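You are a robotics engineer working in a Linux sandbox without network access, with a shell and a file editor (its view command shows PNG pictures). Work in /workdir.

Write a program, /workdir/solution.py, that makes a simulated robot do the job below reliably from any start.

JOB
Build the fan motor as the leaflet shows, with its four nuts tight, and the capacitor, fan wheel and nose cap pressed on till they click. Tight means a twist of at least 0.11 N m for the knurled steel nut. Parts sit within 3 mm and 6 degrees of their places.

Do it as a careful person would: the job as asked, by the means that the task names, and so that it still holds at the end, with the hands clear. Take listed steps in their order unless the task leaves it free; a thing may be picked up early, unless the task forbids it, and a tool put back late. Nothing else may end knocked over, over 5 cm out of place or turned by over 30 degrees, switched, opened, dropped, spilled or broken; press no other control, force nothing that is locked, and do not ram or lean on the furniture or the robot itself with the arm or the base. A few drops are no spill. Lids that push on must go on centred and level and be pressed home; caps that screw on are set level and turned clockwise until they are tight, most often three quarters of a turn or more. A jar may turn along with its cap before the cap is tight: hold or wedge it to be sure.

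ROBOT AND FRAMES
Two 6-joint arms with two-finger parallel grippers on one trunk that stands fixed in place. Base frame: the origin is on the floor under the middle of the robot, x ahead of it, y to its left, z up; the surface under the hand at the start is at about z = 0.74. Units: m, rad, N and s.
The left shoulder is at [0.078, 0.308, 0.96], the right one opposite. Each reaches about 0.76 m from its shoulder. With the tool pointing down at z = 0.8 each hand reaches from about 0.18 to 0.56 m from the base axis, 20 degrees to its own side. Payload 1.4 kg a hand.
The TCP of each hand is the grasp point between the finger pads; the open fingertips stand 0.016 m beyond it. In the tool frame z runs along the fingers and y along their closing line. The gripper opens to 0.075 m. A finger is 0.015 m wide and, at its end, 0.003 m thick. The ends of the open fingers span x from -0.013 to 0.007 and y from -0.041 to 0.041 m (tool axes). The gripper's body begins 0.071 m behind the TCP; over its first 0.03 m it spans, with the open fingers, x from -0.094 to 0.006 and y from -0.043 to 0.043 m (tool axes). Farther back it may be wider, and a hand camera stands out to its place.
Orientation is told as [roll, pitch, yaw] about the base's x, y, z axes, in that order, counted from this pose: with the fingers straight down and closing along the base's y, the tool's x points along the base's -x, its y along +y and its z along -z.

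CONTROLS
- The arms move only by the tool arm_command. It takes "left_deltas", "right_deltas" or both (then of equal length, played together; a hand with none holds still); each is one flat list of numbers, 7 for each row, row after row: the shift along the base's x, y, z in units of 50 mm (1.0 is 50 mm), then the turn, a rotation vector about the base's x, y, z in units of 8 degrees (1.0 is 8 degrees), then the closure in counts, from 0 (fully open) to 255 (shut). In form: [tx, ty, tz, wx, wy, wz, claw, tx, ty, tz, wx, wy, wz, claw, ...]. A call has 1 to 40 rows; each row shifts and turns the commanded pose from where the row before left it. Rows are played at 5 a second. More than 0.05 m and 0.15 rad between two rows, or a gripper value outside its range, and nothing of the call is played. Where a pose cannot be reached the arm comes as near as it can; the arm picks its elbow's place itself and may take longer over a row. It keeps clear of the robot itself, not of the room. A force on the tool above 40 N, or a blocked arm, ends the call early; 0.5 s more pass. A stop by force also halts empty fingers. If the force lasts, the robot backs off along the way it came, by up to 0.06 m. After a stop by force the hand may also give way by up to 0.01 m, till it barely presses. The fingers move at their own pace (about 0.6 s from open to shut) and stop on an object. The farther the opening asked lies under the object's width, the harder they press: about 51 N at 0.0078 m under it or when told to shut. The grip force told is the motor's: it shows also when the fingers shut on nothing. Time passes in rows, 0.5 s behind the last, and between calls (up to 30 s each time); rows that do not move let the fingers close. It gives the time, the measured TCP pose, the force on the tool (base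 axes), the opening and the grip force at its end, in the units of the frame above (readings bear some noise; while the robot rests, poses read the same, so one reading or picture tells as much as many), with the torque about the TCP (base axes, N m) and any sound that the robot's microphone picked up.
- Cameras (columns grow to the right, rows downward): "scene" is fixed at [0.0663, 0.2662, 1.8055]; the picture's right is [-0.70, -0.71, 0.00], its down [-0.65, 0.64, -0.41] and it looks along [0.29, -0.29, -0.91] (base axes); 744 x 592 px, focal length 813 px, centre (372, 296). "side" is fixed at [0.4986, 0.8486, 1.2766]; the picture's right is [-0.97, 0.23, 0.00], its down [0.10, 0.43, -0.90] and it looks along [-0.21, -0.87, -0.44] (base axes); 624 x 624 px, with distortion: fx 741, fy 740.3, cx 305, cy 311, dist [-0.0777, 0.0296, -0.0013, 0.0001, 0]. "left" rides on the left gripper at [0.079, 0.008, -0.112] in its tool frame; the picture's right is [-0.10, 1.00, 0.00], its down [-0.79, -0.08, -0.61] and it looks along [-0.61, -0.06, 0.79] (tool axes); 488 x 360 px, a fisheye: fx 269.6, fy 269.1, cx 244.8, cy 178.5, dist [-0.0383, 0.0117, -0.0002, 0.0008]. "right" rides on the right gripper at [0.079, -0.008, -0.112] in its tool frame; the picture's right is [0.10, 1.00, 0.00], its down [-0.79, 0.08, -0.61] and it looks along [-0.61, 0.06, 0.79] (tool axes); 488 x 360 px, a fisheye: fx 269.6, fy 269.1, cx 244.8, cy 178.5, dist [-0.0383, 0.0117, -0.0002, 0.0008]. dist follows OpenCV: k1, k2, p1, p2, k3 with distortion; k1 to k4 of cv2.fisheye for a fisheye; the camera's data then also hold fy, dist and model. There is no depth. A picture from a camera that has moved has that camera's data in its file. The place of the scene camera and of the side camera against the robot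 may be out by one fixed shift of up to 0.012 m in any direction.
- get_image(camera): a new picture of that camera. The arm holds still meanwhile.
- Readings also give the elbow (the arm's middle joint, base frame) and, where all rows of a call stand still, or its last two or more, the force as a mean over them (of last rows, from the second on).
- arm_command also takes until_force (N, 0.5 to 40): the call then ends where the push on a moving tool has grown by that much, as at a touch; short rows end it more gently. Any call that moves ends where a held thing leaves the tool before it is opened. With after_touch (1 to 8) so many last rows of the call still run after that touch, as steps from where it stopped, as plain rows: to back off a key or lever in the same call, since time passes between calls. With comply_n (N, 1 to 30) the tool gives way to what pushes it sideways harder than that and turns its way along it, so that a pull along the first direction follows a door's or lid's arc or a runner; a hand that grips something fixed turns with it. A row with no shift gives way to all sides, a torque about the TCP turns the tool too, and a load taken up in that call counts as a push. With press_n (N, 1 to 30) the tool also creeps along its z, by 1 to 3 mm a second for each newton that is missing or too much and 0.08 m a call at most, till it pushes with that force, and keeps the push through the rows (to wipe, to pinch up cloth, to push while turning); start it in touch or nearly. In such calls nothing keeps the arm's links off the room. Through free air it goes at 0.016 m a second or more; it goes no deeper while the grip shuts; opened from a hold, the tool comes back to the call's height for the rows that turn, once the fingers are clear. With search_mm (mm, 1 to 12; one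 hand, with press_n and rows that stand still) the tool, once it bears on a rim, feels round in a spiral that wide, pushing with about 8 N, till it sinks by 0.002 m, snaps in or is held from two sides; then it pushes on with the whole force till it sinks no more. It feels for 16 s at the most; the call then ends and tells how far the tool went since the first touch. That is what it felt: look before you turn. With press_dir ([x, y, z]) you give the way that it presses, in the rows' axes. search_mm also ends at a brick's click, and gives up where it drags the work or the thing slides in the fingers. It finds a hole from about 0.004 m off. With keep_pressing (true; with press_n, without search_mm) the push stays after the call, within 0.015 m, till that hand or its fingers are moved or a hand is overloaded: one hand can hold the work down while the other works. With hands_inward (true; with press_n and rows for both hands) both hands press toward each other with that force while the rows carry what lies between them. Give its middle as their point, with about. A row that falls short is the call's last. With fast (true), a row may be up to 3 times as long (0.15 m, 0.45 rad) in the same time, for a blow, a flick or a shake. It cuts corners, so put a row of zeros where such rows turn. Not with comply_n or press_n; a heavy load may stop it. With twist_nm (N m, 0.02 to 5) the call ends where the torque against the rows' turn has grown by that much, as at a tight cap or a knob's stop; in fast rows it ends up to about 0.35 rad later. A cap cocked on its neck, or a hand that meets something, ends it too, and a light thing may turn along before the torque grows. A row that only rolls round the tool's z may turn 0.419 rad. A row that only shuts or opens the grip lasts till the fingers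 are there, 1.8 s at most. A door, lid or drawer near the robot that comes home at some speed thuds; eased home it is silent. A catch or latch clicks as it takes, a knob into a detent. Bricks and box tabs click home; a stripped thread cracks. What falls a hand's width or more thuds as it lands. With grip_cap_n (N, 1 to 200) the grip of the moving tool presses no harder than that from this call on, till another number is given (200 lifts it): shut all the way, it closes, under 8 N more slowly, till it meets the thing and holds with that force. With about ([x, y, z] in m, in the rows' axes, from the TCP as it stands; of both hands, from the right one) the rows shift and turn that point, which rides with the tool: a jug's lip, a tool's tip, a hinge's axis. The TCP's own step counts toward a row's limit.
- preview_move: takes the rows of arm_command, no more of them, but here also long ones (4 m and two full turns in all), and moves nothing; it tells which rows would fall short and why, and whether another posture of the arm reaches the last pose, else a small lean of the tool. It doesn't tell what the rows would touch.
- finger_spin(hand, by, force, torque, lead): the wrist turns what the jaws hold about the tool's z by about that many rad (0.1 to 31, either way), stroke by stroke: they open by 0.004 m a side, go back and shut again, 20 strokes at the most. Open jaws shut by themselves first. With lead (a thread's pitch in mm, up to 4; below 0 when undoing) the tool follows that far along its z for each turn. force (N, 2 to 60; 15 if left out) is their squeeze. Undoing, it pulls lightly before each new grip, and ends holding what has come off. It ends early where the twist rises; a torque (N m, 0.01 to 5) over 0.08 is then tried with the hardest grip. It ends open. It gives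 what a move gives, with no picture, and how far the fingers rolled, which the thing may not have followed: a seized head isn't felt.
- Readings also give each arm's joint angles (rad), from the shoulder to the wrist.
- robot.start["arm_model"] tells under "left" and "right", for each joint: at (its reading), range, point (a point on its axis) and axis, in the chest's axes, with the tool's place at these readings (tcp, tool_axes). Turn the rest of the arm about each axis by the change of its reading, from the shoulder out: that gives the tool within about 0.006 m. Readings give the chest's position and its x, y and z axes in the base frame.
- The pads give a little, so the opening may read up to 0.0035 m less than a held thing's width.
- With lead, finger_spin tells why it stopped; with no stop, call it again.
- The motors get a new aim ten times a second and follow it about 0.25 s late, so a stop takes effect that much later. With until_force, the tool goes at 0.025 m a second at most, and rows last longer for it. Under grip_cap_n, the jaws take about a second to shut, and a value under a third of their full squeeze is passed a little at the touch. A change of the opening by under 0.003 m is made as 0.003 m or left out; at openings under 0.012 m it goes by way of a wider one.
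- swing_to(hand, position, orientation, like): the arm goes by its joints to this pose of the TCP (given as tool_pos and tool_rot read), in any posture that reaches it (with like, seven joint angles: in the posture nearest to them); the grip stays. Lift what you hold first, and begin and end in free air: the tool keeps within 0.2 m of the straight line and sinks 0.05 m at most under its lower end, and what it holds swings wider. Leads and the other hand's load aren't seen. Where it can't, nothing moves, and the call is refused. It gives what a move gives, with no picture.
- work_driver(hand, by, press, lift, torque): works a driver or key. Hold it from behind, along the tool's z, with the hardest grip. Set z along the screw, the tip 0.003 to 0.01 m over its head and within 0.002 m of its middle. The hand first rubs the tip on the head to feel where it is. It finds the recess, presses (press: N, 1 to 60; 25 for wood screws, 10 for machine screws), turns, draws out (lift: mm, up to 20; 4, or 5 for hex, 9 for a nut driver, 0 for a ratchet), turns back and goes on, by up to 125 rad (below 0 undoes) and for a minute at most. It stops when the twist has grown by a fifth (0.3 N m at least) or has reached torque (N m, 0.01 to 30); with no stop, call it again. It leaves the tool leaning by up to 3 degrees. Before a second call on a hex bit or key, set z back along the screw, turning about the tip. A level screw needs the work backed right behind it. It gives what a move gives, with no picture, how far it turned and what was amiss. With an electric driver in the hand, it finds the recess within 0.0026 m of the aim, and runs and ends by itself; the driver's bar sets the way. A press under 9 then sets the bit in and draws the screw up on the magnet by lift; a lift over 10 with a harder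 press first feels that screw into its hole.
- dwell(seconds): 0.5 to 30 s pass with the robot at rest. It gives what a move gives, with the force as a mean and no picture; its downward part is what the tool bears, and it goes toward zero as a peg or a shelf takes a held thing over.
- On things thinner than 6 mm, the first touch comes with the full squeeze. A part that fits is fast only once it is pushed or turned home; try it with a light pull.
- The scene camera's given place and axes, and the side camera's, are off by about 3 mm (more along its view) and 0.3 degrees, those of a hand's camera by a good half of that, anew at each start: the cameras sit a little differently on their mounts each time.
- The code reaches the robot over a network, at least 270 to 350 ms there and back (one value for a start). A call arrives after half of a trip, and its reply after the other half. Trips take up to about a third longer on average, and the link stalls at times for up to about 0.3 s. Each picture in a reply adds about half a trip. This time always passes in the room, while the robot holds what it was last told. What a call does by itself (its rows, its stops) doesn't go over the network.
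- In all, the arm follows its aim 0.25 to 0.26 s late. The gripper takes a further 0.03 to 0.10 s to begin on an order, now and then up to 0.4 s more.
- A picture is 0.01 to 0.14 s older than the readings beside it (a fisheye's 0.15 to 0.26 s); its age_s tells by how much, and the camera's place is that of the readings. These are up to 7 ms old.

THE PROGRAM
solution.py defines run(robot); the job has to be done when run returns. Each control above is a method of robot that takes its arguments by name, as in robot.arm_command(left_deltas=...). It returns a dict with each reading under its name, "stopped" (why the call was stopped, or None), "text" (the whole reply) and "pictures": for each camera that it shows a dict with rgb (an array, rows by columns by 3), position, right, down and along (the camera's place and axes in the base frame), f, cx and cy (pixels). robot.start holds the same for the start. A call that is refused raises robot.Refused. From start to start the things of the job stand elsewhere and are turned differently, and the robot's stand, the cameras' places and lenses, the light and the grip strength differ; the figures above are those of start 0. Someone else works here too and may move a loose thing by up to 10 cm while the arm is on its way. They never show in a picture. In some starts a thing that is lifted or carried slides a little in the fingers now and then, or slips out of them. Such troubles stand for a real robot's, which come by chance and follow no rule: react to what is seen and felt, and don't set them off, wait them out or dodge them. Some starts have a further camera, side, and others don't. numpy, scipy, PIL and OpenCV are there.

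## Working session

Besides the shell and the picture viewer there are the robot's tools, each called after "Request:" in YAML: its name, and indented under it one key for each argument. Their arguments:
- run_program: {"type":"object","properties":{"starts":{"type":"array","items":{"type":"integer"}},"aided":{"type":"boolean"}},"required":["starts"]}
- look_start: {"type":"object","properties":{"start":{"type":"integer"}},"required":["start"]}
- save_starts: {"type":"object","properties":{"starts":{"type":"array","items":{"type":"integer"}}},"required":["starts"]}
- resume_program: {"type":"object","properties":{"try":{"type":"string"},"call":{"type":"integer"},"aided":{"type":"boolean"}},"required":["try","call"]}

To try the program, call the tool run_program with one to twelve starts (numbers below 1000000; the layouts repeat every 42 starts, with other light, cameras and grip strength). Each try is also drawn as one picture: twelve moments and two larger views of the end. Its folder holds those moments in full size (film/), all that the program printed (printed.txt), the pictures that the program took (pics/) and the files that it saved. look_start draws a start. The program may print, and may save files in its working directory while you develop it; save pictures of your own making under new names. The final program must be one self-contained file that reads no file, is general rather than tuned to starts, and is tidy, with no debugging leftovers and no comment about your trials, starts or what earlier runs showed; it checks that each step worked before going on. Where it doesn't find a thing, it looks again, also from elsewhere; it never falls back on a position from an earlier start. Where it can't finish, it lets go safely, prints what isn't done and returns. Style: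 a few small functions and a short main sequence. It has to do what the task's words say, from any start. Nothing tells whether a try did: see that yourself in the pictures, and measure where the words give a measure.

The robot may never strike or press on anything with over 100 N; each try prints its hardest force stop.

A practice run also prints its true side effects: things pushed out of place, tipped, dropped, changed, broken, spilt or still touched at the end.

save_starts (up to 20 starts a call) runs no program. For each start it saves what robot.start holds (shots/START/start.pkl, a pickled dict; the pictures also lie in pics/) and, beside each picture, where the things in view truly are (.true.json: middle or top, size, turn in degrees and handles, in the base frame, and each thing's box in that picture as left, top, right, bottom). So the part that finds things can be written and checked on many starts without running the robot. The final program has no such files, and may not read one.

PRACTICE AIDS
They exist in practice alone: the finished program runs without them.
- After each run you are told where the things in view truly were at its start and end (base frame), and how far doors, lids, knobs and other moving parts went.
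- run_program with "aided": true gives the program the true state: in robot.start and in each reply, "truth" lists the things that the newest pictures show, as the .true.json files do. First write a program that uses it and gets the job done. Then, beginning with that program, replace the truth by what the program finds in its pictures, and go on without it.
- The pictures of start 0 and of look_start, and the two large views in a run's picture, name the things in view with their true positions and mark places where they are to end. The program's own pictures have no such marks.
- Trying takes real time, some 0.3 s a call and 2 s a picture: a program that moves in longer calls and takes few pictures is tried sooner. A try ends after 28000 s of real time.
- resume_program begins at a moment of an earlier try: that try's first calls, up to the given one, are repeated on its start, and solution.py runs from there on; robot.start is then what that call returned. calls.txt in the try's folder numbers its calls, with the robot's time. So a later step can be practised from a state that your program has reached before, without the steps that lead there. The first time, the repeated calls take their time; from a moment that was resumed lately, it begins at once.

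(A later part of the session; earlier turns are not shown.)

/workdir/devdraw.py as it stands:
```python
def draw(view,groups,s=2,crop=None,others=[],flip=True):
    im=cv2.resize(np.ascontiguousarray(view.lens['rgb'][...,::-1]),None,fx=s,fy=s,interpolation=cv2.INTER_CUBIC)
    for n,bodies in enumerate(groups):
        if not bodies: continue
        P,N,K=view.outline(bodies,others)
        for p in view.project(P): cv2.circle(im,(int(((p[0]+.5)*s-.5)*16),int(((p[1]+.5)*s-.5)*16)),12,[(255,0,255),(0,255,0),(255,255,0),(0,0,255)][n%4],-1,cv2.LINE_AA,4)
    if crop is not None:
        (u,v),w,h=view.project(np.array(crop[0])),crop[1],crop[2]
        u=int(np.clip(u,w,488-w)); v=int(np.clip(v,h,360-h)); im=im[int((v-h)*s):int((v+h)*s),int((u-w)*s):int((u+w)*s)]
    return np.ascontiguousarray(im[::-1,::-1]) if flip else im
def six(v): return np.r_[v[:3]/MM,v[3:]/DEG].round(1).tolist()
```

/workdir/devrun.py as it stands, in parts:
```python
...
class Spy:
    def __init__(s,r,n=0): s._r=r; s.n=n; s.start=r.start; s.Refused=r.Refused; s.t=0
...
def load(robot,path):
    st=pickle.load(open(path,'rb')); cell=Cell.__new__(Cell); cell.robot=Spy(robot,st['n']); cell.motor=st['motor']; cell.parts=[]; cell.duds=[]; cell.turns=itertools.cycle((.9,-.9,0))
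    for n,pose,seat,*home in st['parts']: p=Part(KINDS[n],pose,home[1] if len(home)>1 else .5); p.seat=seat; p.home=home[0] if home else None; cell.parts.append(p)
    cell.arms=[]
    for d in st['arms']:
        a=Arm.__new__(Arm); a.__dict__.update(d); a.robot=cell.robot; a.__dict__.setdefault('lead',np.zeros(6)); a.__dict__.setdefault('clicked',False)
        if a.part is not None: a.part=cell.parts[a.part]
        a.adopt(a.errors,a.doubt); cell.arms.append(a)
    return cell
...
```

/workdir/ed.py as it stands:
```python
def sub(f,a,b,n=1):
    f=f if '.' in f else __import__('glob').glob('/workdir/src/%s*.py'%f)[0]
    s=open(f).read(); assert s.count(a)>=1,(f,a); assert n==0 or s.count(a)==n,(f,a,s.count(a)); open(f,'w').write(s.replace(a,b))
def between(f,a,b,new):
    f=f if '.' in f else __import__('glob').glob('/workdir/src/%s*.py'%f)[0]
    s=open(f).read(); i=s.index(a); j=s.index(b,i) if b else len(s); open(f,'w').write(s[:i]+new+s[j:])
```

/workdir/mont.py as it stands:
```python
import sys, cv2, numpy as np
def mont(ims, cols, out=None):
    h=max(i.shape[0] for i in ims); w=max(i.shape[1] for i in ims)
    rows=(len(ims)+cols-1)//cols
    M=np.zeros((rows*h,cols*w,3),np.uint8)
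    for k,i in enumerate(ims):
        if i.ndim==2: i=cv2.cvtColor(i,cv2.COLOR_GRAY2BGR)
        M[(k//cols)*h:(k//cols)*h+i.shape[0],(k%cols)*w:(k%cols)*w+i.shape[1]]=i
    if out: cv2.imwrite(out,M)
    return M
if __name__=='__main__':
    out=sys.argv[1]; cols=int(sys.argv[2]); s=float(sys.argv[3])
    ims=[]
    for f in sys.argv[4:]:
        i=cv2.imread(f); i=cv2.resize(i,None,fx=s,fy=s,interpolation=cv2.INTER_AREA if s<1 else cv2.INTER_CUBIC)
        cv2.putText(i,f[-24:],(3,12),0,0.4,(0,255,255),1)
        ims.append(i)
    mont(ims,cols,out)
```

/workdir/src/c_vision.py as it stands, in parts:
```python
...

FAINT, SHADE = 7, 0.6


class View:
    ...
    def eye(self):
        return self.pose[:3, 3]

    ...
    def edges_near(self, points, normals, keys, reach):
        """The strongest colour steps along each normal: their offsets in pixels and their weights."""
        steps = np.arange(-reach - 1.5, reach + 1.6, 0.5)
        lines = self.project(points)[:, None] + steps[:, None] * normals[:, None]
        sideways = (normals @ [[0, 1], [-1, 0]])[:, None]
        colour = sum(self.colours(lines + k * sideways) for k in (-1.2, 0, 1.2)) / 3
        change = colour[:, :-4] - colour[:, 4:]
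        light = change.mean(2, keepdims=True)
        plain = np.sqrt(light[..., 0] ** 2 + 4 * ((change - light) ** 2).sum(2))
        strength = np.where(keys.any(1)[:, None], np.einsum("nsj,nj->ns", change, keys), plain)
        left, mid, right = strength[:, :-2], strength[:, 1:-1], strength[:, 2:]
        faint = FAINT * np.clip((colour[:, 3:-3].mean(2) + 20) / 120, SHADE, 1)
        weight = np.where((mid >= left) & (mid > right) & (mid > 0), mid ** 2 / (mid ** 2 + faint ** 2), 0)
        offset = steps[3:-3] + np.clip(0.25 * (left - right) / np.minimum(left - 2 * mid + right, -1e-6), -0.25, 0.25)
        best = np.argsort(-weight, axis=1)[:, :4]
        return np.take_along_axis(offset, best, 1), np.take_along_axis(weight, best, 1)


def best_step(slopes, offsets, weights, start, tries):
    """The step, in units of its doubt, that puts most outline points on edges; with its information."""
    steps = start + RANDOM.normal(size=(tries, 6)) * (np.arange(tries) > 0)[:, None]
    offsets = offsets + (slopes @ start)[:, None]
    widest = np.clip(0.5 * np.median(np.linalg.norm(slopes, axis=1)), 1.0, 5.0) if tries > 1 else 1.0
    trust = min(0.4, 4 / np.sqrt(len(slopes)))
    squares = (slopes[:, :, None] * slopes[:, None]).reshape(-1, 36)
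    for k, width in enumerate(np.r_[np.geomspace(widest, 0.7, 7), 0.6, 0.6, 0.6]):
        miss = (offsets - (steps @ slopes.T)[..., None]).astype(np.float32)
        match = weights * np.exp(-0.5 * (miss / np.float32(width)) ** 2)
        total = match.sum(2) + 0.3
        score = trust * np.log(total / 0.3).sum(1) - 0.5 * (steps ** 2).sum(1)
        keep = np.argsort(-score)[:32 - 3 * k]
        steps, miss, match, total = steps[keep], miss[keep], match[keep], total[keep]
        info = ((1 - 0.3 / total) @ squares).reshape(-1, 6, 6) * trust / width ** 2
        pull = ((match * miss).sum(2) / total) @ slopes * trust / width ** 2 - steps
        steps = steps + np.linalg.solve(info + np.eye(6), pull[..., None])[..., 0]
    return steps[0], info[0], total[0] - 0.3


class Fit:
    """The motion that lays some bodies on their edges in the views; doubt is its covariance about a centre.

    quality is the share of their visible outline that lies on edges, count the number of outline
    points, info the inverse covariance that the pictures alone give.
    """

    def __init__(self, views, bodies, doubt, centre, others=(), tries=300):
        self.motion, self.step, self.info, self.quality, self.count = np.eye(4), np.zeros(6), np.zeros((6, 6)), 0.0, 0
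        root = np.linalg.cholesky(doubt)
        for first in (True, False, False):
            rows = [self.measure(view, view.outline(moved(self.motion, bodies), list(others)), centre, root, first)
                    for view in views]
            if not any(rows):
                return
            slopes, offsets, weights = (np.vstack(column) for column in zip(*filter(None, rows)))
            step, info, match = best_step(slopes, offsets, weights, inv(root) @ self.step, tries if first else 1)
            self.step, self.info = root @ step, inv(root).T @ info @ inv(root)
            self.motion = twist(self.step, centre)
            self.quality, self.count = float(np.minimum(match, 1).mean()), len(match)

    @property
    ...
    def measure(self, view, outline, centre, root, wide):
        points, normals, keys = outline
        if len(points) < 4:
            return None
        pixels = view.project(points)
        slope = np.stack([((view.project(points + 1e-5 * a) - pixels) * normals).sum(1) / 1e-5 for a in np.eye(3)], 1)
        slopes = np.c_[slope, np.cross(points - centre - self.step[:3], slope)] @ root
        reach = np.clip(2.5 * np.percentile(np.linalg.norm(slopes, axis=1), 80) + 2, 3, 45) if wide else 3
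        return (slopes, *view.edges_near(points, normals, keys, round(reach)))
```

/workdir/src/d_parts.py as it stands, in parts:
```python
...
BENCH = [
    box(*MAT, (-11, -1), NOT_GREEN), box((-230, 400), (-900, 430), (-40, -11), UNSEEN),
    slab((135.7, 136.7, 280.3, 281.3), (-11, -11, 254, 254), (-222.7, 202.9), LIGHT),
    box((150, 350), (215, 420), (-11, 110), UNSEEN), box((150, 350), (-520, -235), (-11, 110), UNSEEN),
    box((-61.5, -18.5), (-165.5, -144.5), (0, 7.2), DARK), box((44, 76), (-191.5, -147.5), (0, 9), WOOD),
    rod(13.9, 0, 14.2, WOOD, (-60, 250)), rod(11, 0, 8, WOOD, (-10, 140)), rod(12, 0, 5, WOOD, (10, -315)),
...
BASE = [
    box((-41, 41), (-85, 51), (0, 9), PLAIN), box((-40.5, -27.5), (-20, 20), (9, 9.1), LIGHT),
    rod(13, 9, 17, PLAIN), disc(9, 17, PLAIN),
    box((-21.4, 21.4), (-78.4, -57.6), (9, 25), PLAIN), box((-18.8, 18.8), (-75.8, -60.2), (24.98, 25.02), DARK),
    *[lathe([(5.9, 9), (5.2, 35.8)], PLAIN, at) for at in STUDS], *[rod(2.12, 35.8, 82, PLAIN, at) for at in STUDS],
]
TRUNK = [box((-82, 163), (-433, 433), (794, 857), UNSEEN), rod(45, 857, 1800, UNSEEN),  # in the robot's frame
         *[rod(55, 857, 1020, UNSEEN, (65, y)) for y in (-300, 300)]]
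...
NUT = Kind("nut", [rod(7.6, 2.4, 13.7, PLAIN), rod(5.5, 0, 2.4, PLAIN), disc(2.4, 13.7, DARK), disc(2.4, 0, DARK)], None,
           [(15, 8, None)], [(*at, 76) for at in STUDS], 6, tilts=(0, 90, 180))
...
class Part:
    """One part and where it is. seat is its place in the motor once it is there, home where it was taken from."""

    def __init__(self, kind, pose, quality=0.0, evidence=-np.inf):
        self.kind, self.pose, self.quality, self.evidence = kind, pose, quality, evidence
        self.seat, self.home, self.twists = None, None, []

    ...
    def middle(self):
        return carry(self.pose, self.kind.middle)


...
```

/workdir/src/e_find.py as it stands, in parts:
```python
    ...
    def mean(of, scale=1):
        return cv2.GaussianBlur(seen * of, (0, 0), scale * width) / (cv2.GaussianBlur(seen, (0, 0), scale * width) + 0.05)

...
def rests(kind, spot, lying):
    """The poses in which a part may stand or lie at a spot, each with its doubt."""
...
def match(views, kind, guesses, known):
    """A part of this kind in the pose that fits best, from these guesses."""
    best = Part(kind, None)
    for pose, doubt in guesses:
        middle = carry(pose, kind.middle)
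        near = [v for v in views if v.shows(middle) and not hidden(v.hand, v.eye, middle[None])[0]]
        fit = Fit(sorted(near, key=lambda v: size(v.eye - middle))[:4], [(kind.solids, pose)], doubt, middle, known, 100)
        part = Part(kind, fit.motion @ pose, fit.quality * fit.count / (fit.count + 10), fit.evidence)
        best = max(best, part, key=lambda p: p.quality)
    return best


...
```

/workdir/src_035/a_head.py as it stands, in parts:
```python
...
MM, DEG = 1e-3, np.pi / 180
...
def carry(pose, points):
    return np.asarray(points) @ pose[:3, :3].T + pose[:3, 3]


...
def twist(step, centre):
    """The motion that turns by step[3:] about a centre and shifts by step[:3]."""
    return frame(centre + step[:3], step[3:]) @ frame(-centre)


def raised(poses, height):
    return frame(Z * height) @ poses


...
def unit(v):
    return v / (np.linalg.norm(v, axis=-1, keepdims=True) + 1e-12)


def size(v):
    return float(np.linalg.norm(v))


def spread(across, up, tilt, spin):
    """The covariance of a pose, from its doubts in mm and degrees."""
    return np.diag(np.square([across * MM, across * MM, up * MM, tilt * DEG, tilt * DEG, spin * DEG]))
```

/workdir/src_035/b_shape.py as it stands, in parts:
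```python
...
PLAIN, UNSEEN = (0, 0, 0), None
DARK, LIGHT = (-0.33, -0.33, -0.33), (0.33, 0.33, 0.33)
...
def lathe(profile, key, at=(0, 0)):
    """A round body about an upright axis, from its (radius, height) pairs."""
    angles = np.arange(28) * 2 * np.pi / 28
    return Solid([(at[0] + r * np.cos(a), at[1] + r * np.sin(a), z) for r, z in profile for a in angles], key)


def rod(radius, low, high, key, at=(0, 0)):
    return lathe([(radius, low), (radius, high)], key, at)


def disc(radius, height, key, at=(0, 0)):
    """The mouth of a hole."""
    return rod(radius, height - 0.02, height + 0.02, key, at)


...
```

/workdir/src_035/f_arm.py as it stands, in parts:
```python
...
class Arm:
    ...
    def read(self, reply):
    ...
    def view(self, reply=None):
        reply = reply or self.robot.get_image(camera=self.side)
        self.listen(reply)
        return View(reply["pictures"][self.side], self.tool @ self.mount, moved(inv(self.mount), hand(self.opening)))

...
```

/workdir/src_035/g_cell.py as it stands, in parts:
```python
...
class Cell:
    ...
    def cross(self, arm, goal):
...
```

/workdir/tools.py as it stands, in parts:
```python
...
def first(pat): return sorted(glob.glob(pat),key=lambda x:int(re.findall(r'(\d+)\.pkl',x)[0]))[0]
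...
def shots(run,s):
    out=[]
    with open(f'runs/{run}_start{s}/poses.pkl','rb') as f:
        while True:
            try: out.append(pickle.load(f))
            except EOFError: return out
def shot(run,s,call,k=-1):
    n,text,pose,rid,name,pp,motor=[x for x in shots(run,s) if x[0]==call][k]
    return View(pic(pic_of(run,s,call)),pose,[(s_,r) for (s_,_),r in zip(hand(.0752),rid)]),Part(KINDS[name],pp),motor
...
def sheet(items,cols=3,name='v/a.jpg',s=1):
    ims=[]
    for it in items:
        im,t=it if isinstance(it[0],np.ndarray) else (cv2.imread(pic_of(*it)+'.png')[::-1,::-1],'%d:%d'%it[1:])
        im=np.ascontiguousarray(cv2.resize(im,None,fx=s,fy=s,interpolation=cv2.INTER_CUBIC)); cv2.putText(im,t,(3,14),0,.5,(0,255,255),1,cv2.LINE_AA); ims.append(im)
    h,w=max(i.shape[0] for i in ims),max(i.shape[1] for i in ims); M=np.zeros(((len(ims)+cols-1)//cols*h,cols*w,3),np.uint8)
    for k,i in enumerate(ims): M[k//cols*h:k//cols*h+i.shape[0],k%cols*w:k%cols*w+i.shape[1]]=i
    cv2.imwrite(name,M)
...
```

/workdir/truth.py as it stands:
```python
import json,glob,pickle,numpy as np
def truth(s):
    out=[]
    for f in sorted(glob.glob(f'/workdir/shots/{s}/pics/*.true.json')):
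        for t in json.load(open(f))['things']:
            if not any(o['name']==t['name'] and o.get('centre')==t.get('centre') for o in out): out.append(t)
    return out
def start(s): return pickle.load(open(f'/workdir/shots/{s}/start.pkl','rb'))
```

View /workdir/v/a.jpg

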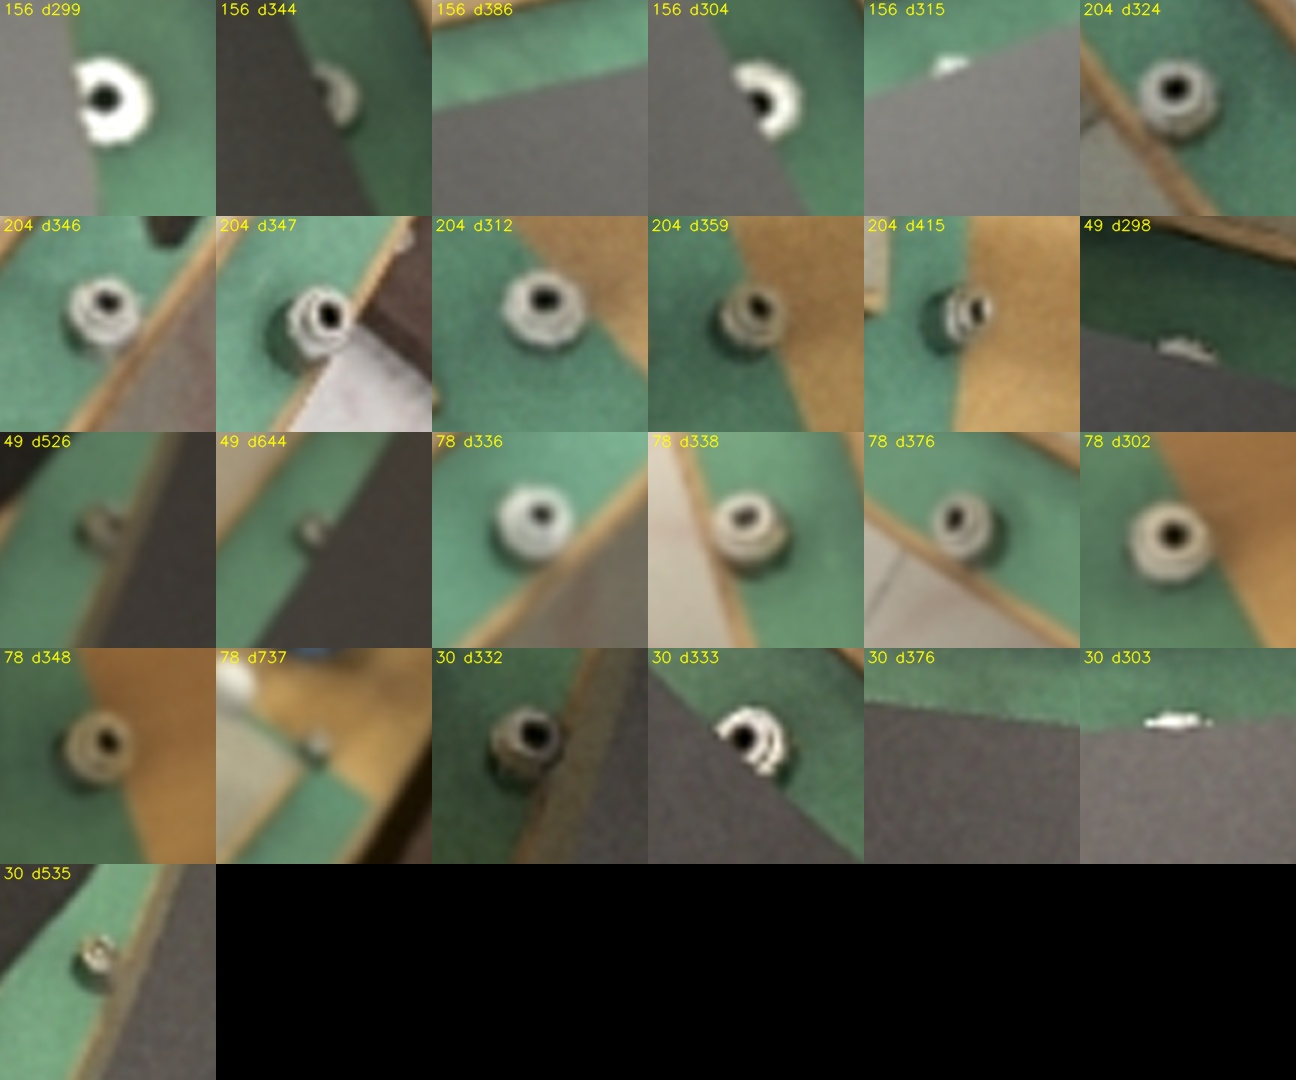

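```bash
cd /workdir && cat > e1.py <<'E'
from ed import *
sub('c_vision','FAINT, SHADE = 7, 0.6\n','''FAINT = 7  # the colour step that counts as half an edge in good light
COMPASS = np.array([(np.cos(a), np.sin(a), 0) for a in np.arange(8) * np.pi / 4])
''')
sub('c_vision','/ 120, SHADE, 1)','/ 120, 0.6, 1)')
sub('c_vision','''    quality is the share of their visible outline that lies on edges, count the number of outline
    points, info the inverse covariance that the pictures alone give.
''','''    quality is the share of their visible outline that lies on edges, weakest that share on their worst
    side, count the number of outline points, info the inverse covariance that the pictures alone give.
''')
sub('c_vision','''        self.motion, self.step, self.info, self.quality, self.count = np.eye(4), np.zeros(6), np.zeros((6, 6)), 0.0, 0
''','''        self.motion, self.step, self.info = np.eye(4), np.zeros(6), np.zeros((6, 6))
        self.quality = self.weakest = self.count = 0
''')
sub('c_vision','slopes, offsets, weights = (np.vstack','slopes, sides, offsets, weights = (np.vstack')
sub('c_vision','''            self.quality, self.count = float(np.minimum(match, 1).mean()), len(match)
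''','''            self.quality, self.count = float(match.mean()), len(match)
            self.weakest = ((match @ sides + 0.3) / (sides.sum(0) + 1)).min()
''')
sub('c_vision','return steps[0], info[0], total[0] - 0.3','return steps[0], info[0], np.minimum(total[0] - 0.3, 1)')
sub('c_vision','''        return (slopes, *view.edges_near(''','''        sides = np.maximum(unit(np.cross(points - view.eye, points - centre - self.step[:3]) * (1, 1, 0)) @ COMPASS.T, 0) ** 4
        return (slopes, sides, *view.edges_near(''')
sub('d_parts','''    def __init__(self, kind, pose, quality=0.0, evidence=-np.inf):
        self.kind, self.pose, self.quality, self.evidence = kind, pose, quality, evidence
''','''    def __init__(self, kind, pose, fit=None):
        self.kind, self.pose, self.fit = kind, pose, fit
        self.quality = fit.quality * fit.count / (fit.count + 10) if fit else 0
''')
sub('e_find','''        part = Part(kind, fit.motion @ pose, fit.quality * fit.count / (fit.count + 10), fit.evidence)
        best = max(best, part, key=lambda p: p.quality)
''','''        best = max(best, Part(kind, fit.motion @ pose, fit), key=lambda part: part.quality)
''')
E
python3 e1.py && sed -i 's/p=Part(KINDS\[n\],pose,home\[1\] if len(home)>1 else .5);/p=Part(KINDS[n],pose); p.quality=home[1] if len(home)>1 else .5;/' devrun.py
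cat > t61.py <<'E'
# close views: own rest against flipped and lying, by quality and evidence
exec(open('dev.py').read())
def twin(part):
    kind=part.kind; t=part.pose@twist(np.r_[0,0,0,np.pi,0,0],kind.middle)
    return raised(t,carry(part.pose,kind.corners)[:,2].min()-carry(t,kind.corners)[:,2].min())
for s in (156,175,186,204,226,292,337,403,451,630):
    out=[]
    for x in shots('035',s):
        n,text,pose,rid,name,pp,motor=x
        if name in sys.argv[1] and re.fullmatch(r'0\.\d\d',text) and float(text)>0:
            v,p,m=shot('035',s,n); 
            if p.middle[2]>.03: continue
            base=load(R,first(f'runs/035_start{s}/ck_survey*.pkl')).arms[0].base
            known=[(BENCH,np.eye(4)),(BASE,m),(TRUNK,base)]; D=spread(2,.2,.5,4)
            a=match([v],p.kind,[(p.pose,D)],known); b=match([v],p.kind,[(twin(p),D)],known); c=match([v],p.kind,rests(p.kind,p.middle,abs(p.pose[2,2])>.8),known)
            if not a.fit: continue
            el=np.arcsin(unit(v.eye-p.middle)[2])/DEG
            out.append('%d t%d el%d d%d: %d/%d/%d n%d | %d/%d | %d'%(n,np.arccos(np.clip(p.pose[2,2],-1,1))/DEG,el,size(v.eye-p.middle)*1000,a.quality*100,a.fit.evidence,a.fit.weakest*100,a.fit.count,b.quality*100,b.fit.evidence if b.fit else 0,c.quality*100))
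    print(s); print('\n'.join('   '.join('%-46s'%t for t in out[k:k+3]) for k in range(0,len(out),3)))
E
python3 t61.py nut
```

```text
156
511 t0 el50 d173: 49/18/35 n46 | 37/16 | 43      514 t0 el45 d158: 46/18/26 n51 | 28/9 | 38       517 t2 el42 d149: 55/19/40 n38 | 30/9 | 30    
609 t179 el87 d181: 37/10/29 n39 | 54/13 | 35    624 t179 el87 d179: 48/16/44 n39 | 63/18 | 47    639 t179 el87 d180: 33/9/23 n42 | 53/13 | 33  
654 t179 el87 d180: 40/12/36 n42 | 60/17 | 34    669 t179 el88 d179: 42/13/39 n41 | 59/15 | 40    684 t89 el78 d181: 14/0/11 n37 | 13/0 | 18    
693 t0 el88 d179: 58/16/59 n28 | 44/15 | 43      708 t90 el33 d164: 25/3/9 n27 | 20/2 | 22        717 t90 el82 d183: 31/9/20 n52 | 35/10 | 27   
726 t90 el34 d162: 15/0/9 n29 | 11/-2 | 14       799 t89 el82 d190: 36/10/9 n45 | 30/6 | 21       801 t89 el82 d172: 30/8/8 n47 | 32/7 | 21     
816 t89 el78 d178: 29/7/14 n47 | 33/8 | 22    
175
399 t0 el49 d171: 53/21/27 n48 | 36/15 | 45      401 t0 el45 d157: 49/19/37 n51 | 33/12 | 42      404 t1 el41 d147: 46/15/22 n40 | 27/7 | 36    
484 t0 el45 d168: 55/23/45 n50 | 36/15 | 41      486 t0 el40 d156: 49/20/26 n54 | 31/11 | 35      489 t0 el37 d149: 48/15/50 n37 | 30/9 | 38    
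598 t0 el49 d170: 51/20/36 n48 | 37/16 | 50      600 t0 el45 d157: 47/19/19 n53 | 24/5 | 39       603 t2 el41 d148: 48/15/42 n38 | 38/14 | 34   
759 t89 el46 d168: 17/0/8 n66 | 21/2 | 17        768 t90 el33 d162: 25/5/6 n46 | 20/2 | 25        777 t89 el74 d188: 25/3/8 n24 | 19/1 | 21     
812 t0 el86 d178: 51/15/32 n32 | 42/15 | 37      825 t179 el87 d181: 50/22/40 n56 | 57/19 | 45    838 t0 el86 d177: 45/11/23 n28 | 37/11 | 39   
851 t0 el87 d178: 51/15/35 n32 | 44/16 | 44   
186
906 t0 el41 d167: 15/0/10 n50 | 17/0 | 15        908 t0 el36 d157: 22/3/14 n56 | 22/3 | 31        911 t1 el32 d149: 59/23/59 n44 | 37/14 | 38   
984 t0 el42 d167: 11/-3/6 n52 | 11/-5 | 19       986 t0 el36 d156: 23/4/10 n56 | 19/1 | 38        989 t0 el32 d148: 56/19/45 n38 | 32/10 | 38   
1091 t0 el41 d168: 21/2/17 n51 | 14/-1 | 19      1093 t0 el36 d157: 18/1/9 n56 | 22/3 | 21        1097 t1 el32 d148: 57/20/36 n39 | 40/14 | 39  
204

226
408 t0 el50 d170: 59/24/49 n47 | 35/14 | 47      410 t0 el45 d156: 42/16/15 n52 | 27/8 | 44       413 t2 el42 d148: 47/15/37 n40 | 33/11 | 37   
501 t0 el41 d166: 51/21/38 n52 | 35/14 | 34      503 t0 el36 d155: 45/19/31 n57 | 32/12 | 37      506 t1 el32 d148: 55/18/37 n36 | 37/13 | 35   
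292
506 t0 el50 d169: 43/15/33 n48 | 35/14 | 42      508 t0 el46 d154: 44/17/38 n53 | 30/10 | 38      511 t1 el42 d146: 48/16/47 n42 | 31/10 | 38   
656 t0 el42 d165: 65/30/64 n52 | 46/22 | 39      658 t0 el37 d153: 52/23/40 n56 | 40/18 | 41      661 t3 el33 d146: 55/21/40 n44 | 34/12 | 37   
749 t0 el46 d169: 59/24/53 n47 | 42/19 | 44      751 t0 el42 d155: 54/24/26 n56 | 32/12 | 38      754 t3 el38 d146: 52/17/45 n37 | 30/9 | 36    
834 t0 el46 d168: 53/21/44 n49 | 32/11 | 41      836 t0 el41 d152: 44/17/27 n55 | 29/10 | 37      839 t1 el38 d146: 61/22/58 n40 | 32/9 | 34    
337
428 t0 el83 d176: 71/28/74 n42 | 45/21 | 37      439 t0 el83 d174: 67/26/65 n42 | 42/17 | 36      450 t0 el83 d176: 64/25/64 n43 | 39/17 | 36   
461 t0 el83 d175: 69/27/71 n42 | 44/19 | 35      472 t0 el83 d176: 67/26/67 n42 | 41/17 | 34      483 t0 el83 d175: 68/27/71 n43 | 42/17 | 34   
494 t0 el83 d176: 71/29/67 n43 | 43/17 | 37      505 t0 el83 d176: 69/28/67 n43 | 43/20 | 42      516 t0 el83 d176: 67/26/65 n42 | 43/20 | 35   
527 t0 el83 d175: 68/27/65 n42 | 42/19 | 38      539 t0 el83 d176: 69/27/65 n42 | 42/17 | 36      550 t0 el84 d176: 67/26/66 n41 | 43/20 | 35   
561 t0 el83 d177: 69/27/66 n42 | 42/17 | 39      572 t0 el83 d176: 70/28/69 n43 | 39/15 | 33      583 t0 el83 d176: 69/27/70 n42 | 44/20 | 41   
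594 t0 el83 d176: 69/28/69 n43 | 43/20 | 35      605 t0 el83 d177: 67/27/60 n43 | 42/17 | 37      616 t0 el83 d175: 70/28/72 n42 | 44/18 | 35   
627 t0 el83 d175: 70/28/64 n43 | 40/15 | 39      638 t0 el83 d176: 68/27/65 n43 | 43/17 | 37   
403
458 t0 el41 d168: 54/23/45 n51 | 31/10 | 37      460 t0 el36 d158: 50/21/33 n54 | 37/15 | 35      463 t1 el32 d151: 49/17/27 n42 | 32/10 | 35   
627 t0 el41 d166: 50/20/44 n52 | 42/19 | 41      629 t0 el35 d154: 50/22/48 n57 | 38/16 | 37      632 t2 el31 d147: 54/18/43 n39 | 37/14 | 38   
723 t0 el41 d165: 50/21/31 n54 | 32/12 | 35      726 t0 el35 d154: 55/25/37 n57 | 38/17 | 41      729 t0 el32 d148: 42/12/26 n37 | 34/10 | 35   
820 t0 el41 d166: 51/21/46 n52 | 34/13 | 36      822 t0 el35 d154: 46/19/33 n55 | 32/12 | 35      825 t2 el31 d147: 49/16/30 n39 | 35/12 | 34   
982 t0 el28 d160: 57/26/40 n55 | 40/17 | 44      984 t0 el22 d152: 50/21/28 n54 | 37/15 | 47      987 t0 el17 d147: 48/16/35 n39 | 29/8 | 40    
1098 t89 el86 d189: 20/2/9 n32 | 27/4 | 17       1107 t89 el78 d178: 22/3/10 n45 | 20/2 | 17      1122 t0 el47 d169: 35/10/24 n43 | 28/8 | 40   
1124 t0 el41 d154: 27/6/9 n44 | 28/8 | 38        1127 t0 el37 d146: 21/2/15 n29 | 28/7 | 36       1208 t89 el33 d160: 15/0/9 n30 | 12/-1 | 15   
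451
497 t0 el49 d170: 50/19/38 n48 | 40/18 | 42      499 t0 el45 d155: 44/17/27 n55 | 35/15 | 40      502 t0 el43 d146: 46/14/30 n38 | 38/15 | 41   
599 t0 el49 d171: 49/19/35 n47 | 37/15 | 43      601 t0 el45 d155: 46/18/32 n52 | 29/9 | 35       604 t0 el42 d146: 48/15/46 n37 | 31/10 | 31   
703 t0 el50 d170: 50/19/34 n47 | 38/17 | 50      706 t0 el44 d155: 45/18/36 n55 | 36/16 | 36      709 t0 el42 d145: 37/10/18 n36 | 30/9 | 34    
807 t0 el50 d170: 48/18/37 n49 | 35/14 | 44      810 t0 el45 d155: 49/20/41 n52 | 34/14 | 36      813 t0 el41 d146: 39/11/34 n40 | 31/9 | 30    
912 t0 el50 d170: 54/21/44 n47 | 38/17 | 38      914 t0 el45 d155: 56/24/46 n53 | 36/15 | 39      917 t0 el42 d146: 46/15/23 n39 | 37/15 | 34   
1013 t0 el42 d166: 53/21/52 n50 | 37/15 | 38     1015 t0 el36 d154: 45/19/38 n58 | 27/7 | 33      1018 t2 el32 d147: 51/17/34 n41 | 38/14 | 34  
1142 t90 el32 d162: 12/-1/12 n34 | 12/-2 | 13    1157 t90 el48 d165: 18/0/11 n68 | 23/3 | 22      1172 t89 el31 d163: 24/3/16 n23 | 22/3 | 21   
1181 t0 el46 d171: 45/16/30 n47 | 36/14 | 42     1184 t0 el41 d154: 44/17/31 n56 | 32/12 | 39     1188 t2 el37 d146: 48/16/28 n41 | 30/8 | 35   
1288 t0 el45 d168: 53/22/45 n50 | 39/17 | 42     1291 t0 el41 d154: 43/17/32 n56 | 35/14 | 33     1295 t0 el36 d145: 42/12/41 n39 | 28/7 | 37   
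1313 t0 el29 d167: 50/21/43 n52 | 33/11 | 41     1317 t0 el22 d155: 48/19/28 n54 | 34/13 | 48     1321 t0 el18 d149: 42/13/31 n42 | 32/9 | 37   
1474 t89 el78 d177: 39/14/36 n53 | 45/15 | 29    1476 t89 el77 d157: 33/12/20 n62 | 38/13 | 26    1480 t90 el76 d145: 29/7/21 n48 | 37/11 | 32  
1499 t179 el34 d161: 26/5/19 n48 | 34/7 | 36     1508 t90 el76 d171: 15/0/9 n56 | 11/-3 | 17      1523 t89 el79 d181: 23/4/20 n47 | 25/4 | 21   
630
386 t0 el42 d161: 54/23/47 n53 | 37/16 | 38      388 t0 el36 d150: 47/21/39 n59 | 35/15 | 38      391 t2 el32 d143: 54/20/40 n44 | 36/12 | 36   
488 t0 el42 d162: 57/25/50 n53 | 39/17 | 43      490 t0 el37 d151: 55/25/47 n58 | 38/17 | 43      493 t1 el32 d143: 54/19/41 n42 | 36/13 | 42   
566 t179 el33 d158: 39/17/26 n70 | 57/26 | 42    571 t0 el46 d163: 55/23/44 n51 | 38/17 | 44      573 t0 el41 d151: 54/25/42 n57 | 37/16 | 40   
576 t1 el37 d143: 57/21/39 n42 | 32/10 | 39      705 t179 el33 d159: 44/21/40 n69 | 61/29 | 42    710 t0 el46 d162: 52/21/46 n49 | 39/18 | 41   
712 t0 el41 d152: 51/23/49 n58 | 37/16 | 36      715 t2 el37 d143: 54/19/40 n42 | 37/14 | 39   
```

```bash
cd /workdir && cat > t62.py <<'E'
exec(open('dev.py').read())
items=[]
for s,n in ((630,388),(630,391),(292,658),(403,984),(403,987),(451,1474),(451,1476),(451,1480),(226,410),(175,486)):
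    v,p,m=shot('035',s,n); p=match([v],NUT,[(p.pose,spread(1,.3,.5,2))],[])
    items+= [(draw(v,[],6.5,(p.middle,24,24)),'%d:%d'%(s,n)),(draw(v,[[p.body]],6.5,(p.middle,24,24)),'%.2f'%p.quality)]
sheet(items,4)
E
python3 t62.py
```

```text
(no output)
```

View /workdir/v/a.jpg

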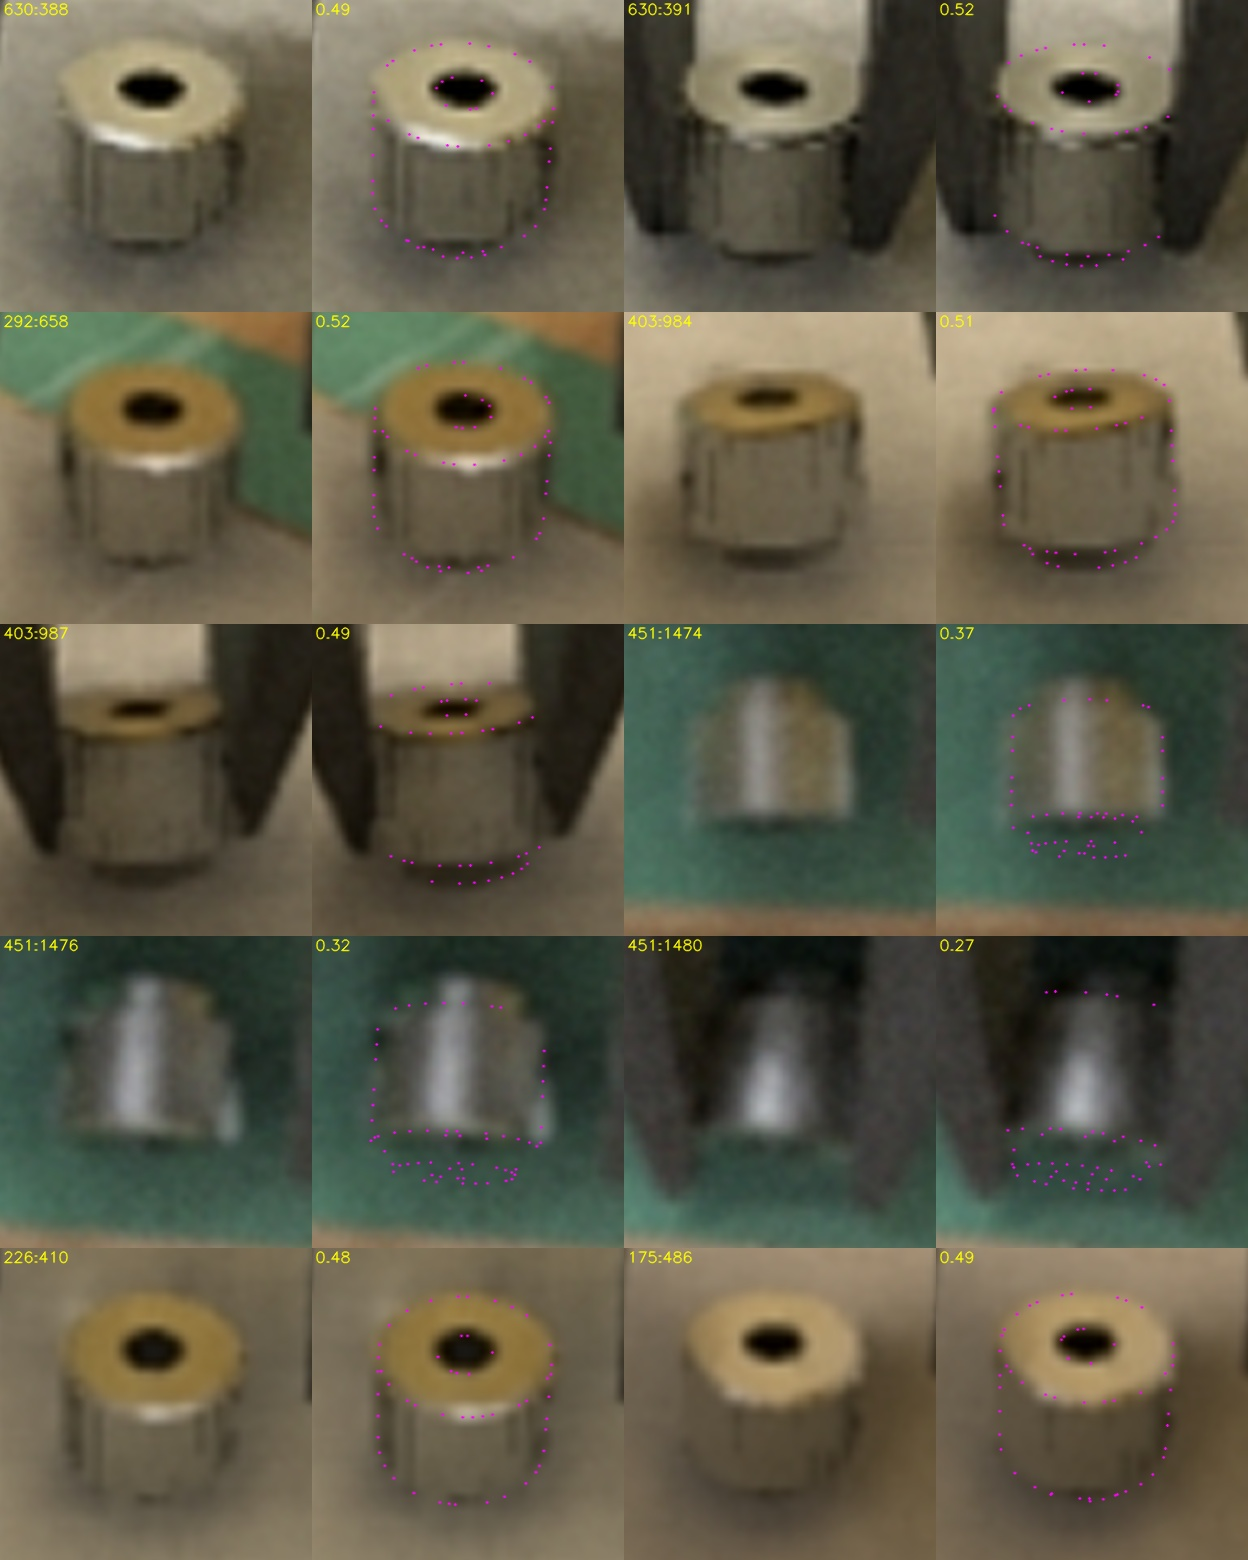

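```bash
cd /workdir && cat > t63.py <<'E'
exec(open('dev.py').read())
V=[]
for s,ns in ((630,(386,388,391,488,490,571,573,710,712)),(292,(506,508,656,658,661,749,751,834,836)),(403,(458,460,627,629,723,726,982,984,987)),(451,(497,499,599,601,1013,1015,1313,1317)),(226,(408,410,501,503)),(175,(399,401,484,486)),(337,(428,439,450)),(156,(511,514))):
    for n in ns: v,p,m=shot('035',s,n); V.append((v,p.pose))
def model(r=7.6,h=13.7,rn=5.5,hn=2.4,rh=2.4,rt=None):
    return [lathe([(r,hn),(rt or r,h)],PLAIN),rod(rn,0,hn,PLAIN),disc(rh,h,DARK),disc(rh,0,DARK)]
def score(**k):
    S=model(**k); F=[Fit([v],[(S,p)],spread(1,.2,.3,.1),carry(p,NUT.middle),[],40) for v,p in V]
    return '%.3f'%np.mean([f.quality for f in F])
print('base',score())
for key,vals in dict(r=(7.2,7.4,7.8),h=(13,13.35,14,14.4),rn=(5,6),hn=(2,2.8,3.2),rh=(2.2,2.6,2.8),rt=(7.0,7.2,7.4)).items(): print(key,[(x,score(**{key:x})) for x in vals],flush=True)
E
time python3 t63.py
```

```text
base 0.627
r [(7.2, '0.587'), (7.4, '0.611'), (7.8, '0.615')]
h [(13, '0.610'), (13.35, '0.621'), (14, '0.621'), (14.4, '0.597')]
rn [(5, '0.618'), (6, '0.611')]
hn [(2, '0.621'), (2.8, '0.623'), (3.2, '0.629')]
rh [(2.2, '0.621'), (2.6, '0.620'), (2.8, '0.604')]
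rt [(7.0, '0.592'), (7.2, '0.604'), (7.4, '0.622')]
real	0m20.495s
user	0m20.462s
sys	0m0.228s
```

```bash
cd /workdir && python3 t61.py capacitor | cut -c1-150; python3 t61.py "nose cap" | cut -c1-150; python3 t61.py "bronze bush red collar" | cut -c1-150 | head -40
```

```text
156
59 t1 el47 d178: 57/27/11 n58 | 31/10 | 34       63 t1 el43 d161: 54/27/8 n63 | 27/8 | 29         66 t1 el39 d154: 43/17/17 n57 | 26/8 | 22     
175
56 t89 el76 d183: 38/18/14 n78 | 39/20 | 0       65 t90 el76 d181: 32/14/6 n83 | 36/18 | 0        74 t90 el76 d180: 35/16/4 n81 | 38/20 | 0     
84 t92 el71 d182: 48/19/28 n51 | 60/19 | 0       94 t92 el71 d180: 55/23/24 n50 | 60/19 | 0    
186

204
58 t87 el44 d171: 27/7/3 n65 | 27/10 | 0         79 t62 el52 d169: 39/22/10 n93 | 37/16 | 0       81 t62 el47 d156: 26/8/8 n96 | 37/16 | 0      
90 t90 el47 d167: 30/13/13 n100 | 27/7 | 0    
226

292
56 t110 el69 d177: 33/15/6 n88 | 26/8 | 0        65 t117 el69 d177: 33/16/5 n99 | 27/8 | 0        74 t117 el74 d178: 40/23/15 n95 | 29/11 | 0   
77 t117 el72 d156: 38/23/14 n109 | 32/15 | 0     80 t117 el70 d145: 25/8/2 n99 | 18/1 | 0         101 t117 el65 d176: 33/16/5 n92 | 27/9 | 0    
110 t117 el74 d177: 39/22/16 n96 | 31/12 | 0     112 t117 el71 d158: 35/19/15 n107 | 30/12 | 0    115 t117 el70 d145: 23/6/12 n121 | 25/8 | 0   
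134 t89 el40 d169: 77/46/75 n67 | 64/49 | 0      136 t89 el35 d156: 75/47/67 n71 | 59/49 | 0      139 t89 el31 d148: 76/43/52 n64 | 55/43 | 0   
337
58 t89 el44 d170: 73/37/70 n56 | 55/34 | 0       60 t89 el40 d158: 68/36/53 n60 | 53/35 | 0       63 t89 el37 d150: 42/18/12 n62 | 32/15 | 0    
81 t90 el41 d172: 75/43/71 n66 | 64/48 | 0       84 t89 el34 d157: 71/43/69 n71 | 56/46 | 0       88 t89 el31 d151: 73/35/50 n54 | 59/45 | 0    
403
56 t0 el47 d175: 54/25/10 n58 | 33/12 | 27       58 t0 el43 d159: 52/26/13 n64 | 42/22 | 29       61 t0 el39 d152: 45/16/14 n47 | 25/7 | 26     
451
61 t90 el79 d181: 53/36/37 n94 | 48/28 | 0       65 t91 el79 d158: 46/32/14 n107 | 40/23 | 0      68 t92 el80 d146: 31/15/2 n106 | 29/11 | 0    
86 t89 el41 d177: 79/46/80 n64 | 63/48 | 0       90 t89 el37 d164: 80/49/82 n68 | 65/54 | 0       94 t89 el33 d155: 75/42/63 n63 | 54/41 | 0    
630
58 t89 el49 d174: 41/19/5 n72 | 33/16 | 0        60 t89 el45 d159: 35/14/13 n72 | 34/18 | 0       64 t90 el41 d151: 29/9/6 n62 | 27/10 | 0      
156
859 t0 el44 d171: 56/20/50 n41 | 18/1 | 44       863 t0 el39 d153: 50/19/36 n46 | 13/-3 | 38      866 t0 el36 d146: 33/8/24 n38 | 21/3 | 35     
175
897 t89 el34 d157: 43/14/20 n44 | 19/1 | 22      899 t89 el27 d149: 37/11/19 n46 | 19/1 | 18      902 t89 el23 d142: 35/10/35 n43 | 20/2 | 29   
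919 t90 el76 d176: 44/14/16 n40 | 7/-6 | 22      921 t90 el74 d158: 32/8/26 n45 | 10/-4 | 29      924 t90 el73 d146: 33/7/16 n33 | 13/-3 | 23   
945 t90 el75 d176: 31/7/24 n40 | 16/0 | 32       1032 t90 el76 d174: 44/14/23 n41 | 14/-2 | 22    1035 t90 el74 d159: 37/11/20 n45 | 8/-6 | 26  
1038 t90 el73 d147: 28/5/14 n36 | 13/-3 | 30     1059 t90 el76 d175: 34/9/24 n41 | 20/2 | 31      1061 t90 el74 d159: 40/13/12 n45 | 22/3 | 27  
1064 t89 el73 d147: 29/6/14 n34 | 22/4 | 33      1084 t90 el88 d178: 30/7/7 n39 | 19/1 | 20       1086 t89 el83 d162: 41/17/6 n61 | 17/0 | 17   
186

204

226
813 t0 el45 d165: 60/16/58 n27 | 20/2 | 44       815 t0 el41 d151: 61/18/56 n29 | 15/-1 | 44      818 t0 el37 d142: 54/12/28 n22 | 19/1 | 41    
292
943 t0 el45 d165: 48/17/44 n43 | 14/-2 | 37      945 t0 el40 d150: 43/15/31 n47 | 15/-1 | 36      948 t0 el36 d143: 37/10/8 n40 | 24/5 | 33     
337
681 t0 el44 d164: 60/23/59 n43 | 20/2 | 40       684 t0 el40 d150: 46/16/35 n47 | 14/-2 | 38      687 t0 el35 d143: 29/6/15 n37 | 19/1 | 39     
403
1259 t0 el44 d166: 47/16/31 n42 | 16/0 | 32      1261 t0 el39 d153: 31/8/25 n46 | 19/1 | 31       1297 t89 el84 d186: 37/11/7 n43 | 20/2 | 17   
1299 t89 el83 d167: 41/13/9 n46 | 20/2 | 20      1391 t0 el44 d167: 43/14/24 n42 | 19/1 | 37      1393 t0 el39 d152: 35/10/28 n46 | 20/2 | 29   
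1460 t89 el34 d159: 25/4/16 n28 | 19/1 | 26   
451
1572 t0 el44 d168: 42/13/27 n42 | 15/-1 | 34     1576 t0 el39 d150: 35/10/23 n47 | 18/0 | 30      1580 t0 el35 d142: 30/7/16 n43 | 22/3 | 38    
1601 t0 el45 d167: 45/15/35 n42 | 19/1 | 38      1605 t0 el39 d151: 33/9/31 n47 | 14/-3 | 32      1730 t0 el44 d164: 40/12/34 n43 | 16/0 | 35   
630
876 t0 el45 d163: 54/20/46 n43 | 18/0 | 37       878 t0 el39 d147: 52/20/28 n48 | 21/3 | 34       881 t0 el35 d139: 45/14/42 n39 | 34/13 | 39   
156
32 t0 el46 d174: 65/26/68 n44 | 68/22 | 58       34 t0 el41 d158: 60/25/53 n49 | 68/23 | 51       38 t1 el38 d151: 67/25/68 n41 | 65/17 | 47    
180 t0 el46 d174: 59/22/59 n41 | 62/18 | 53      182 t0 el42 d159: 55/21/55 n44 | 60/18 | 56      187 t0 el38 d152: 32/7/17 n33 | 30/4 | 36     
210 t0 el46 d173: 28/4/8 n25 | 21/2 | 34         212 t0 el41 d159: 11/0/5 n21 | 15/0 | 27         240 t0 el46 d172: 48/11/10 n24 | 40/7 | 40    
242 t0 el41 d160: 16/0/4 n25 | 20/2 | 23         268 t0 el46 d176: 44/10/21 n24 | 36/7 | 35       270 t0 el41 d159: 17/0/5 n29 | 16/0 | 25      
296 t0 el46 d172: 45/10/9 n22 | 36/6 | 34     
175
31 t0 el46 d173: 60/23/56 n44 | 68/22 | 54       33 t0 el42 d158: 60/25/55 n48 | 70/24 | 55       36 t1 el37 d151: 60/22/59 n41 | 62/17 | 40    
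200 t0 el46 d171: 67/26/57 n42 | 65/19 | 56      202 t0 el41 d158: 57/22/42 n45 | 64/20 | 59      205 t0 el37 d150: 44/10/30 n25 | 42/7 | 44    
186
32 t0 el46 d173: 60/23/52 n44 | 66/21 | 52       36 t0 el43 d160: 63/27/60 n48 | 68/23 | 51       39 t0 el38 d150: 69/25/52 n38 | 62/16 | 39    
207 t0 el47 d170: 15/0/4 n41 | 11/-1 | 14        209 t0 el41 d159: 16/1/7 n15 | 15/0 | 19         212 t0 el38 d150: 39/7/30 n20 | 51/10 | 43    
204
31 t0 el47 d171: 61/24/60 n45 | 65/21 | 52       33 t0 el42 d157: 61/26/57 n49 | 68/23 | 60       37 t1 el38 d147: 68/27/64 n42 | 64/18 | 54    
226
31 t0 el50 d174: 13/-1/4 n44 | 17/1 | 21         33 t0 el47 d159: 12/-2/4 n49 | 16/0 | 17         36 t0 el43 d150: 8/-2/6 n33 | 16/0 | 15       
205 t0 el46 d172: 70/27/71 n41 | 68/20 | 60      207 t0 el41 d158: 64/26/58 n45 | 67/21 | 62      210 t0 el38 d150: 48/14/37 n33 | 54/12 | 58   
292
31 t0 el47 d170: 61/25/58 n45 | 69/22 | 54       33 t0 el42 d156: 63/27/64 n49 | 68/23 | 56       36 t1 el39 d148: 73/29/60 n41 | 65/17 | 52    
295 t0 el47 d171: 68/27/69 n42 | 67/20 | 56      297 t0 el42 d156: 66/27/62 n45 | 62/19 | 55      300 t0 el38 d147: 41/11/33 n33 | 44/8 | 52    
323 t0 el46 d170: 68/27/72 n42 | 69/21 | 62      325 t0 el43 d156: 60/24/59 n46 | 62/19 | 57      328 t0 el39 d148: 40/9/30 n24 | 45/8 | 52     
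337
31 t0 el46 d171: 59/23/56 n45 | 65/21 | 54       33 t0 el42 d155: 63/28/64 n50 | 67/24 | 51       36 t0 el38 d148: 62/23/56 n41 | 63/17 | 55    
215 t0 el46 d170: 63/24/54 n42 | 61/18 | 52      217 t0 el41 d155: 55/21/52 n46 | 60/18 | 57      221 t0 el38 d147: 26/5/14 n35 | 31/5 | 40     
242 t0 el47 d169: 64/25/54 n42 | 62/18 | 52      245 t0 el41 d155: 55/21/52 n46 | 61/19 | 60      248 t0 el38 d147: 29/6/32 n33 | 33/6 | 41     
403
31 t0 el47 d170: 56/22/54 n45 | 57/17 | 53       33 t0 el41 d158: 54/22/50 n48 | 59/19 | 54       36 t0 el37 d151: 58/20/46 n39 | 56/14 | 54    
224 t0 el34 d166: 63/24/46 n42 | 63/19 | 55      226 t0 el28 d154: 60/24/65 n45 | 62/19 | 48      229 t1 el23 d148: 62/20/37 n33 | 61/14 | 43   
451
31 t0 el40 d168: 46/16/29 n46 | 44/12 | 49       35 t0 el33 d153: 47/18/20 n50 | 43/12 | 48       40 t0 el29 d148: 47/16/37 n43 | 49/12 | 52    
266 t0 el46 d174: 54/19/45 n41 | 51/14 | 45      270 t0 el42 d157: 56/22/33 n45 | 52/15 | 49      273 t0 el38 d148: 50/16/27 n39 | 41/9 | 44    
630
32 t0 el47 d173: 65/27/64 n45 | 71/23 | 59       34 t0 el42 d158: 68/30/68 n49 | 72/25 | 56       37 t1 el38 d149: 68/26/62 n41 | 66/19 | 46    
195 t0 el47 d170: 69/27/65 n42 | 64/19 | 59      197 t0 el42 d157: 70/29/73 n45 | 68/22 | 63      200 t0 el38 d148: 56/16/49 n30 | 51/10 | 57   
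```

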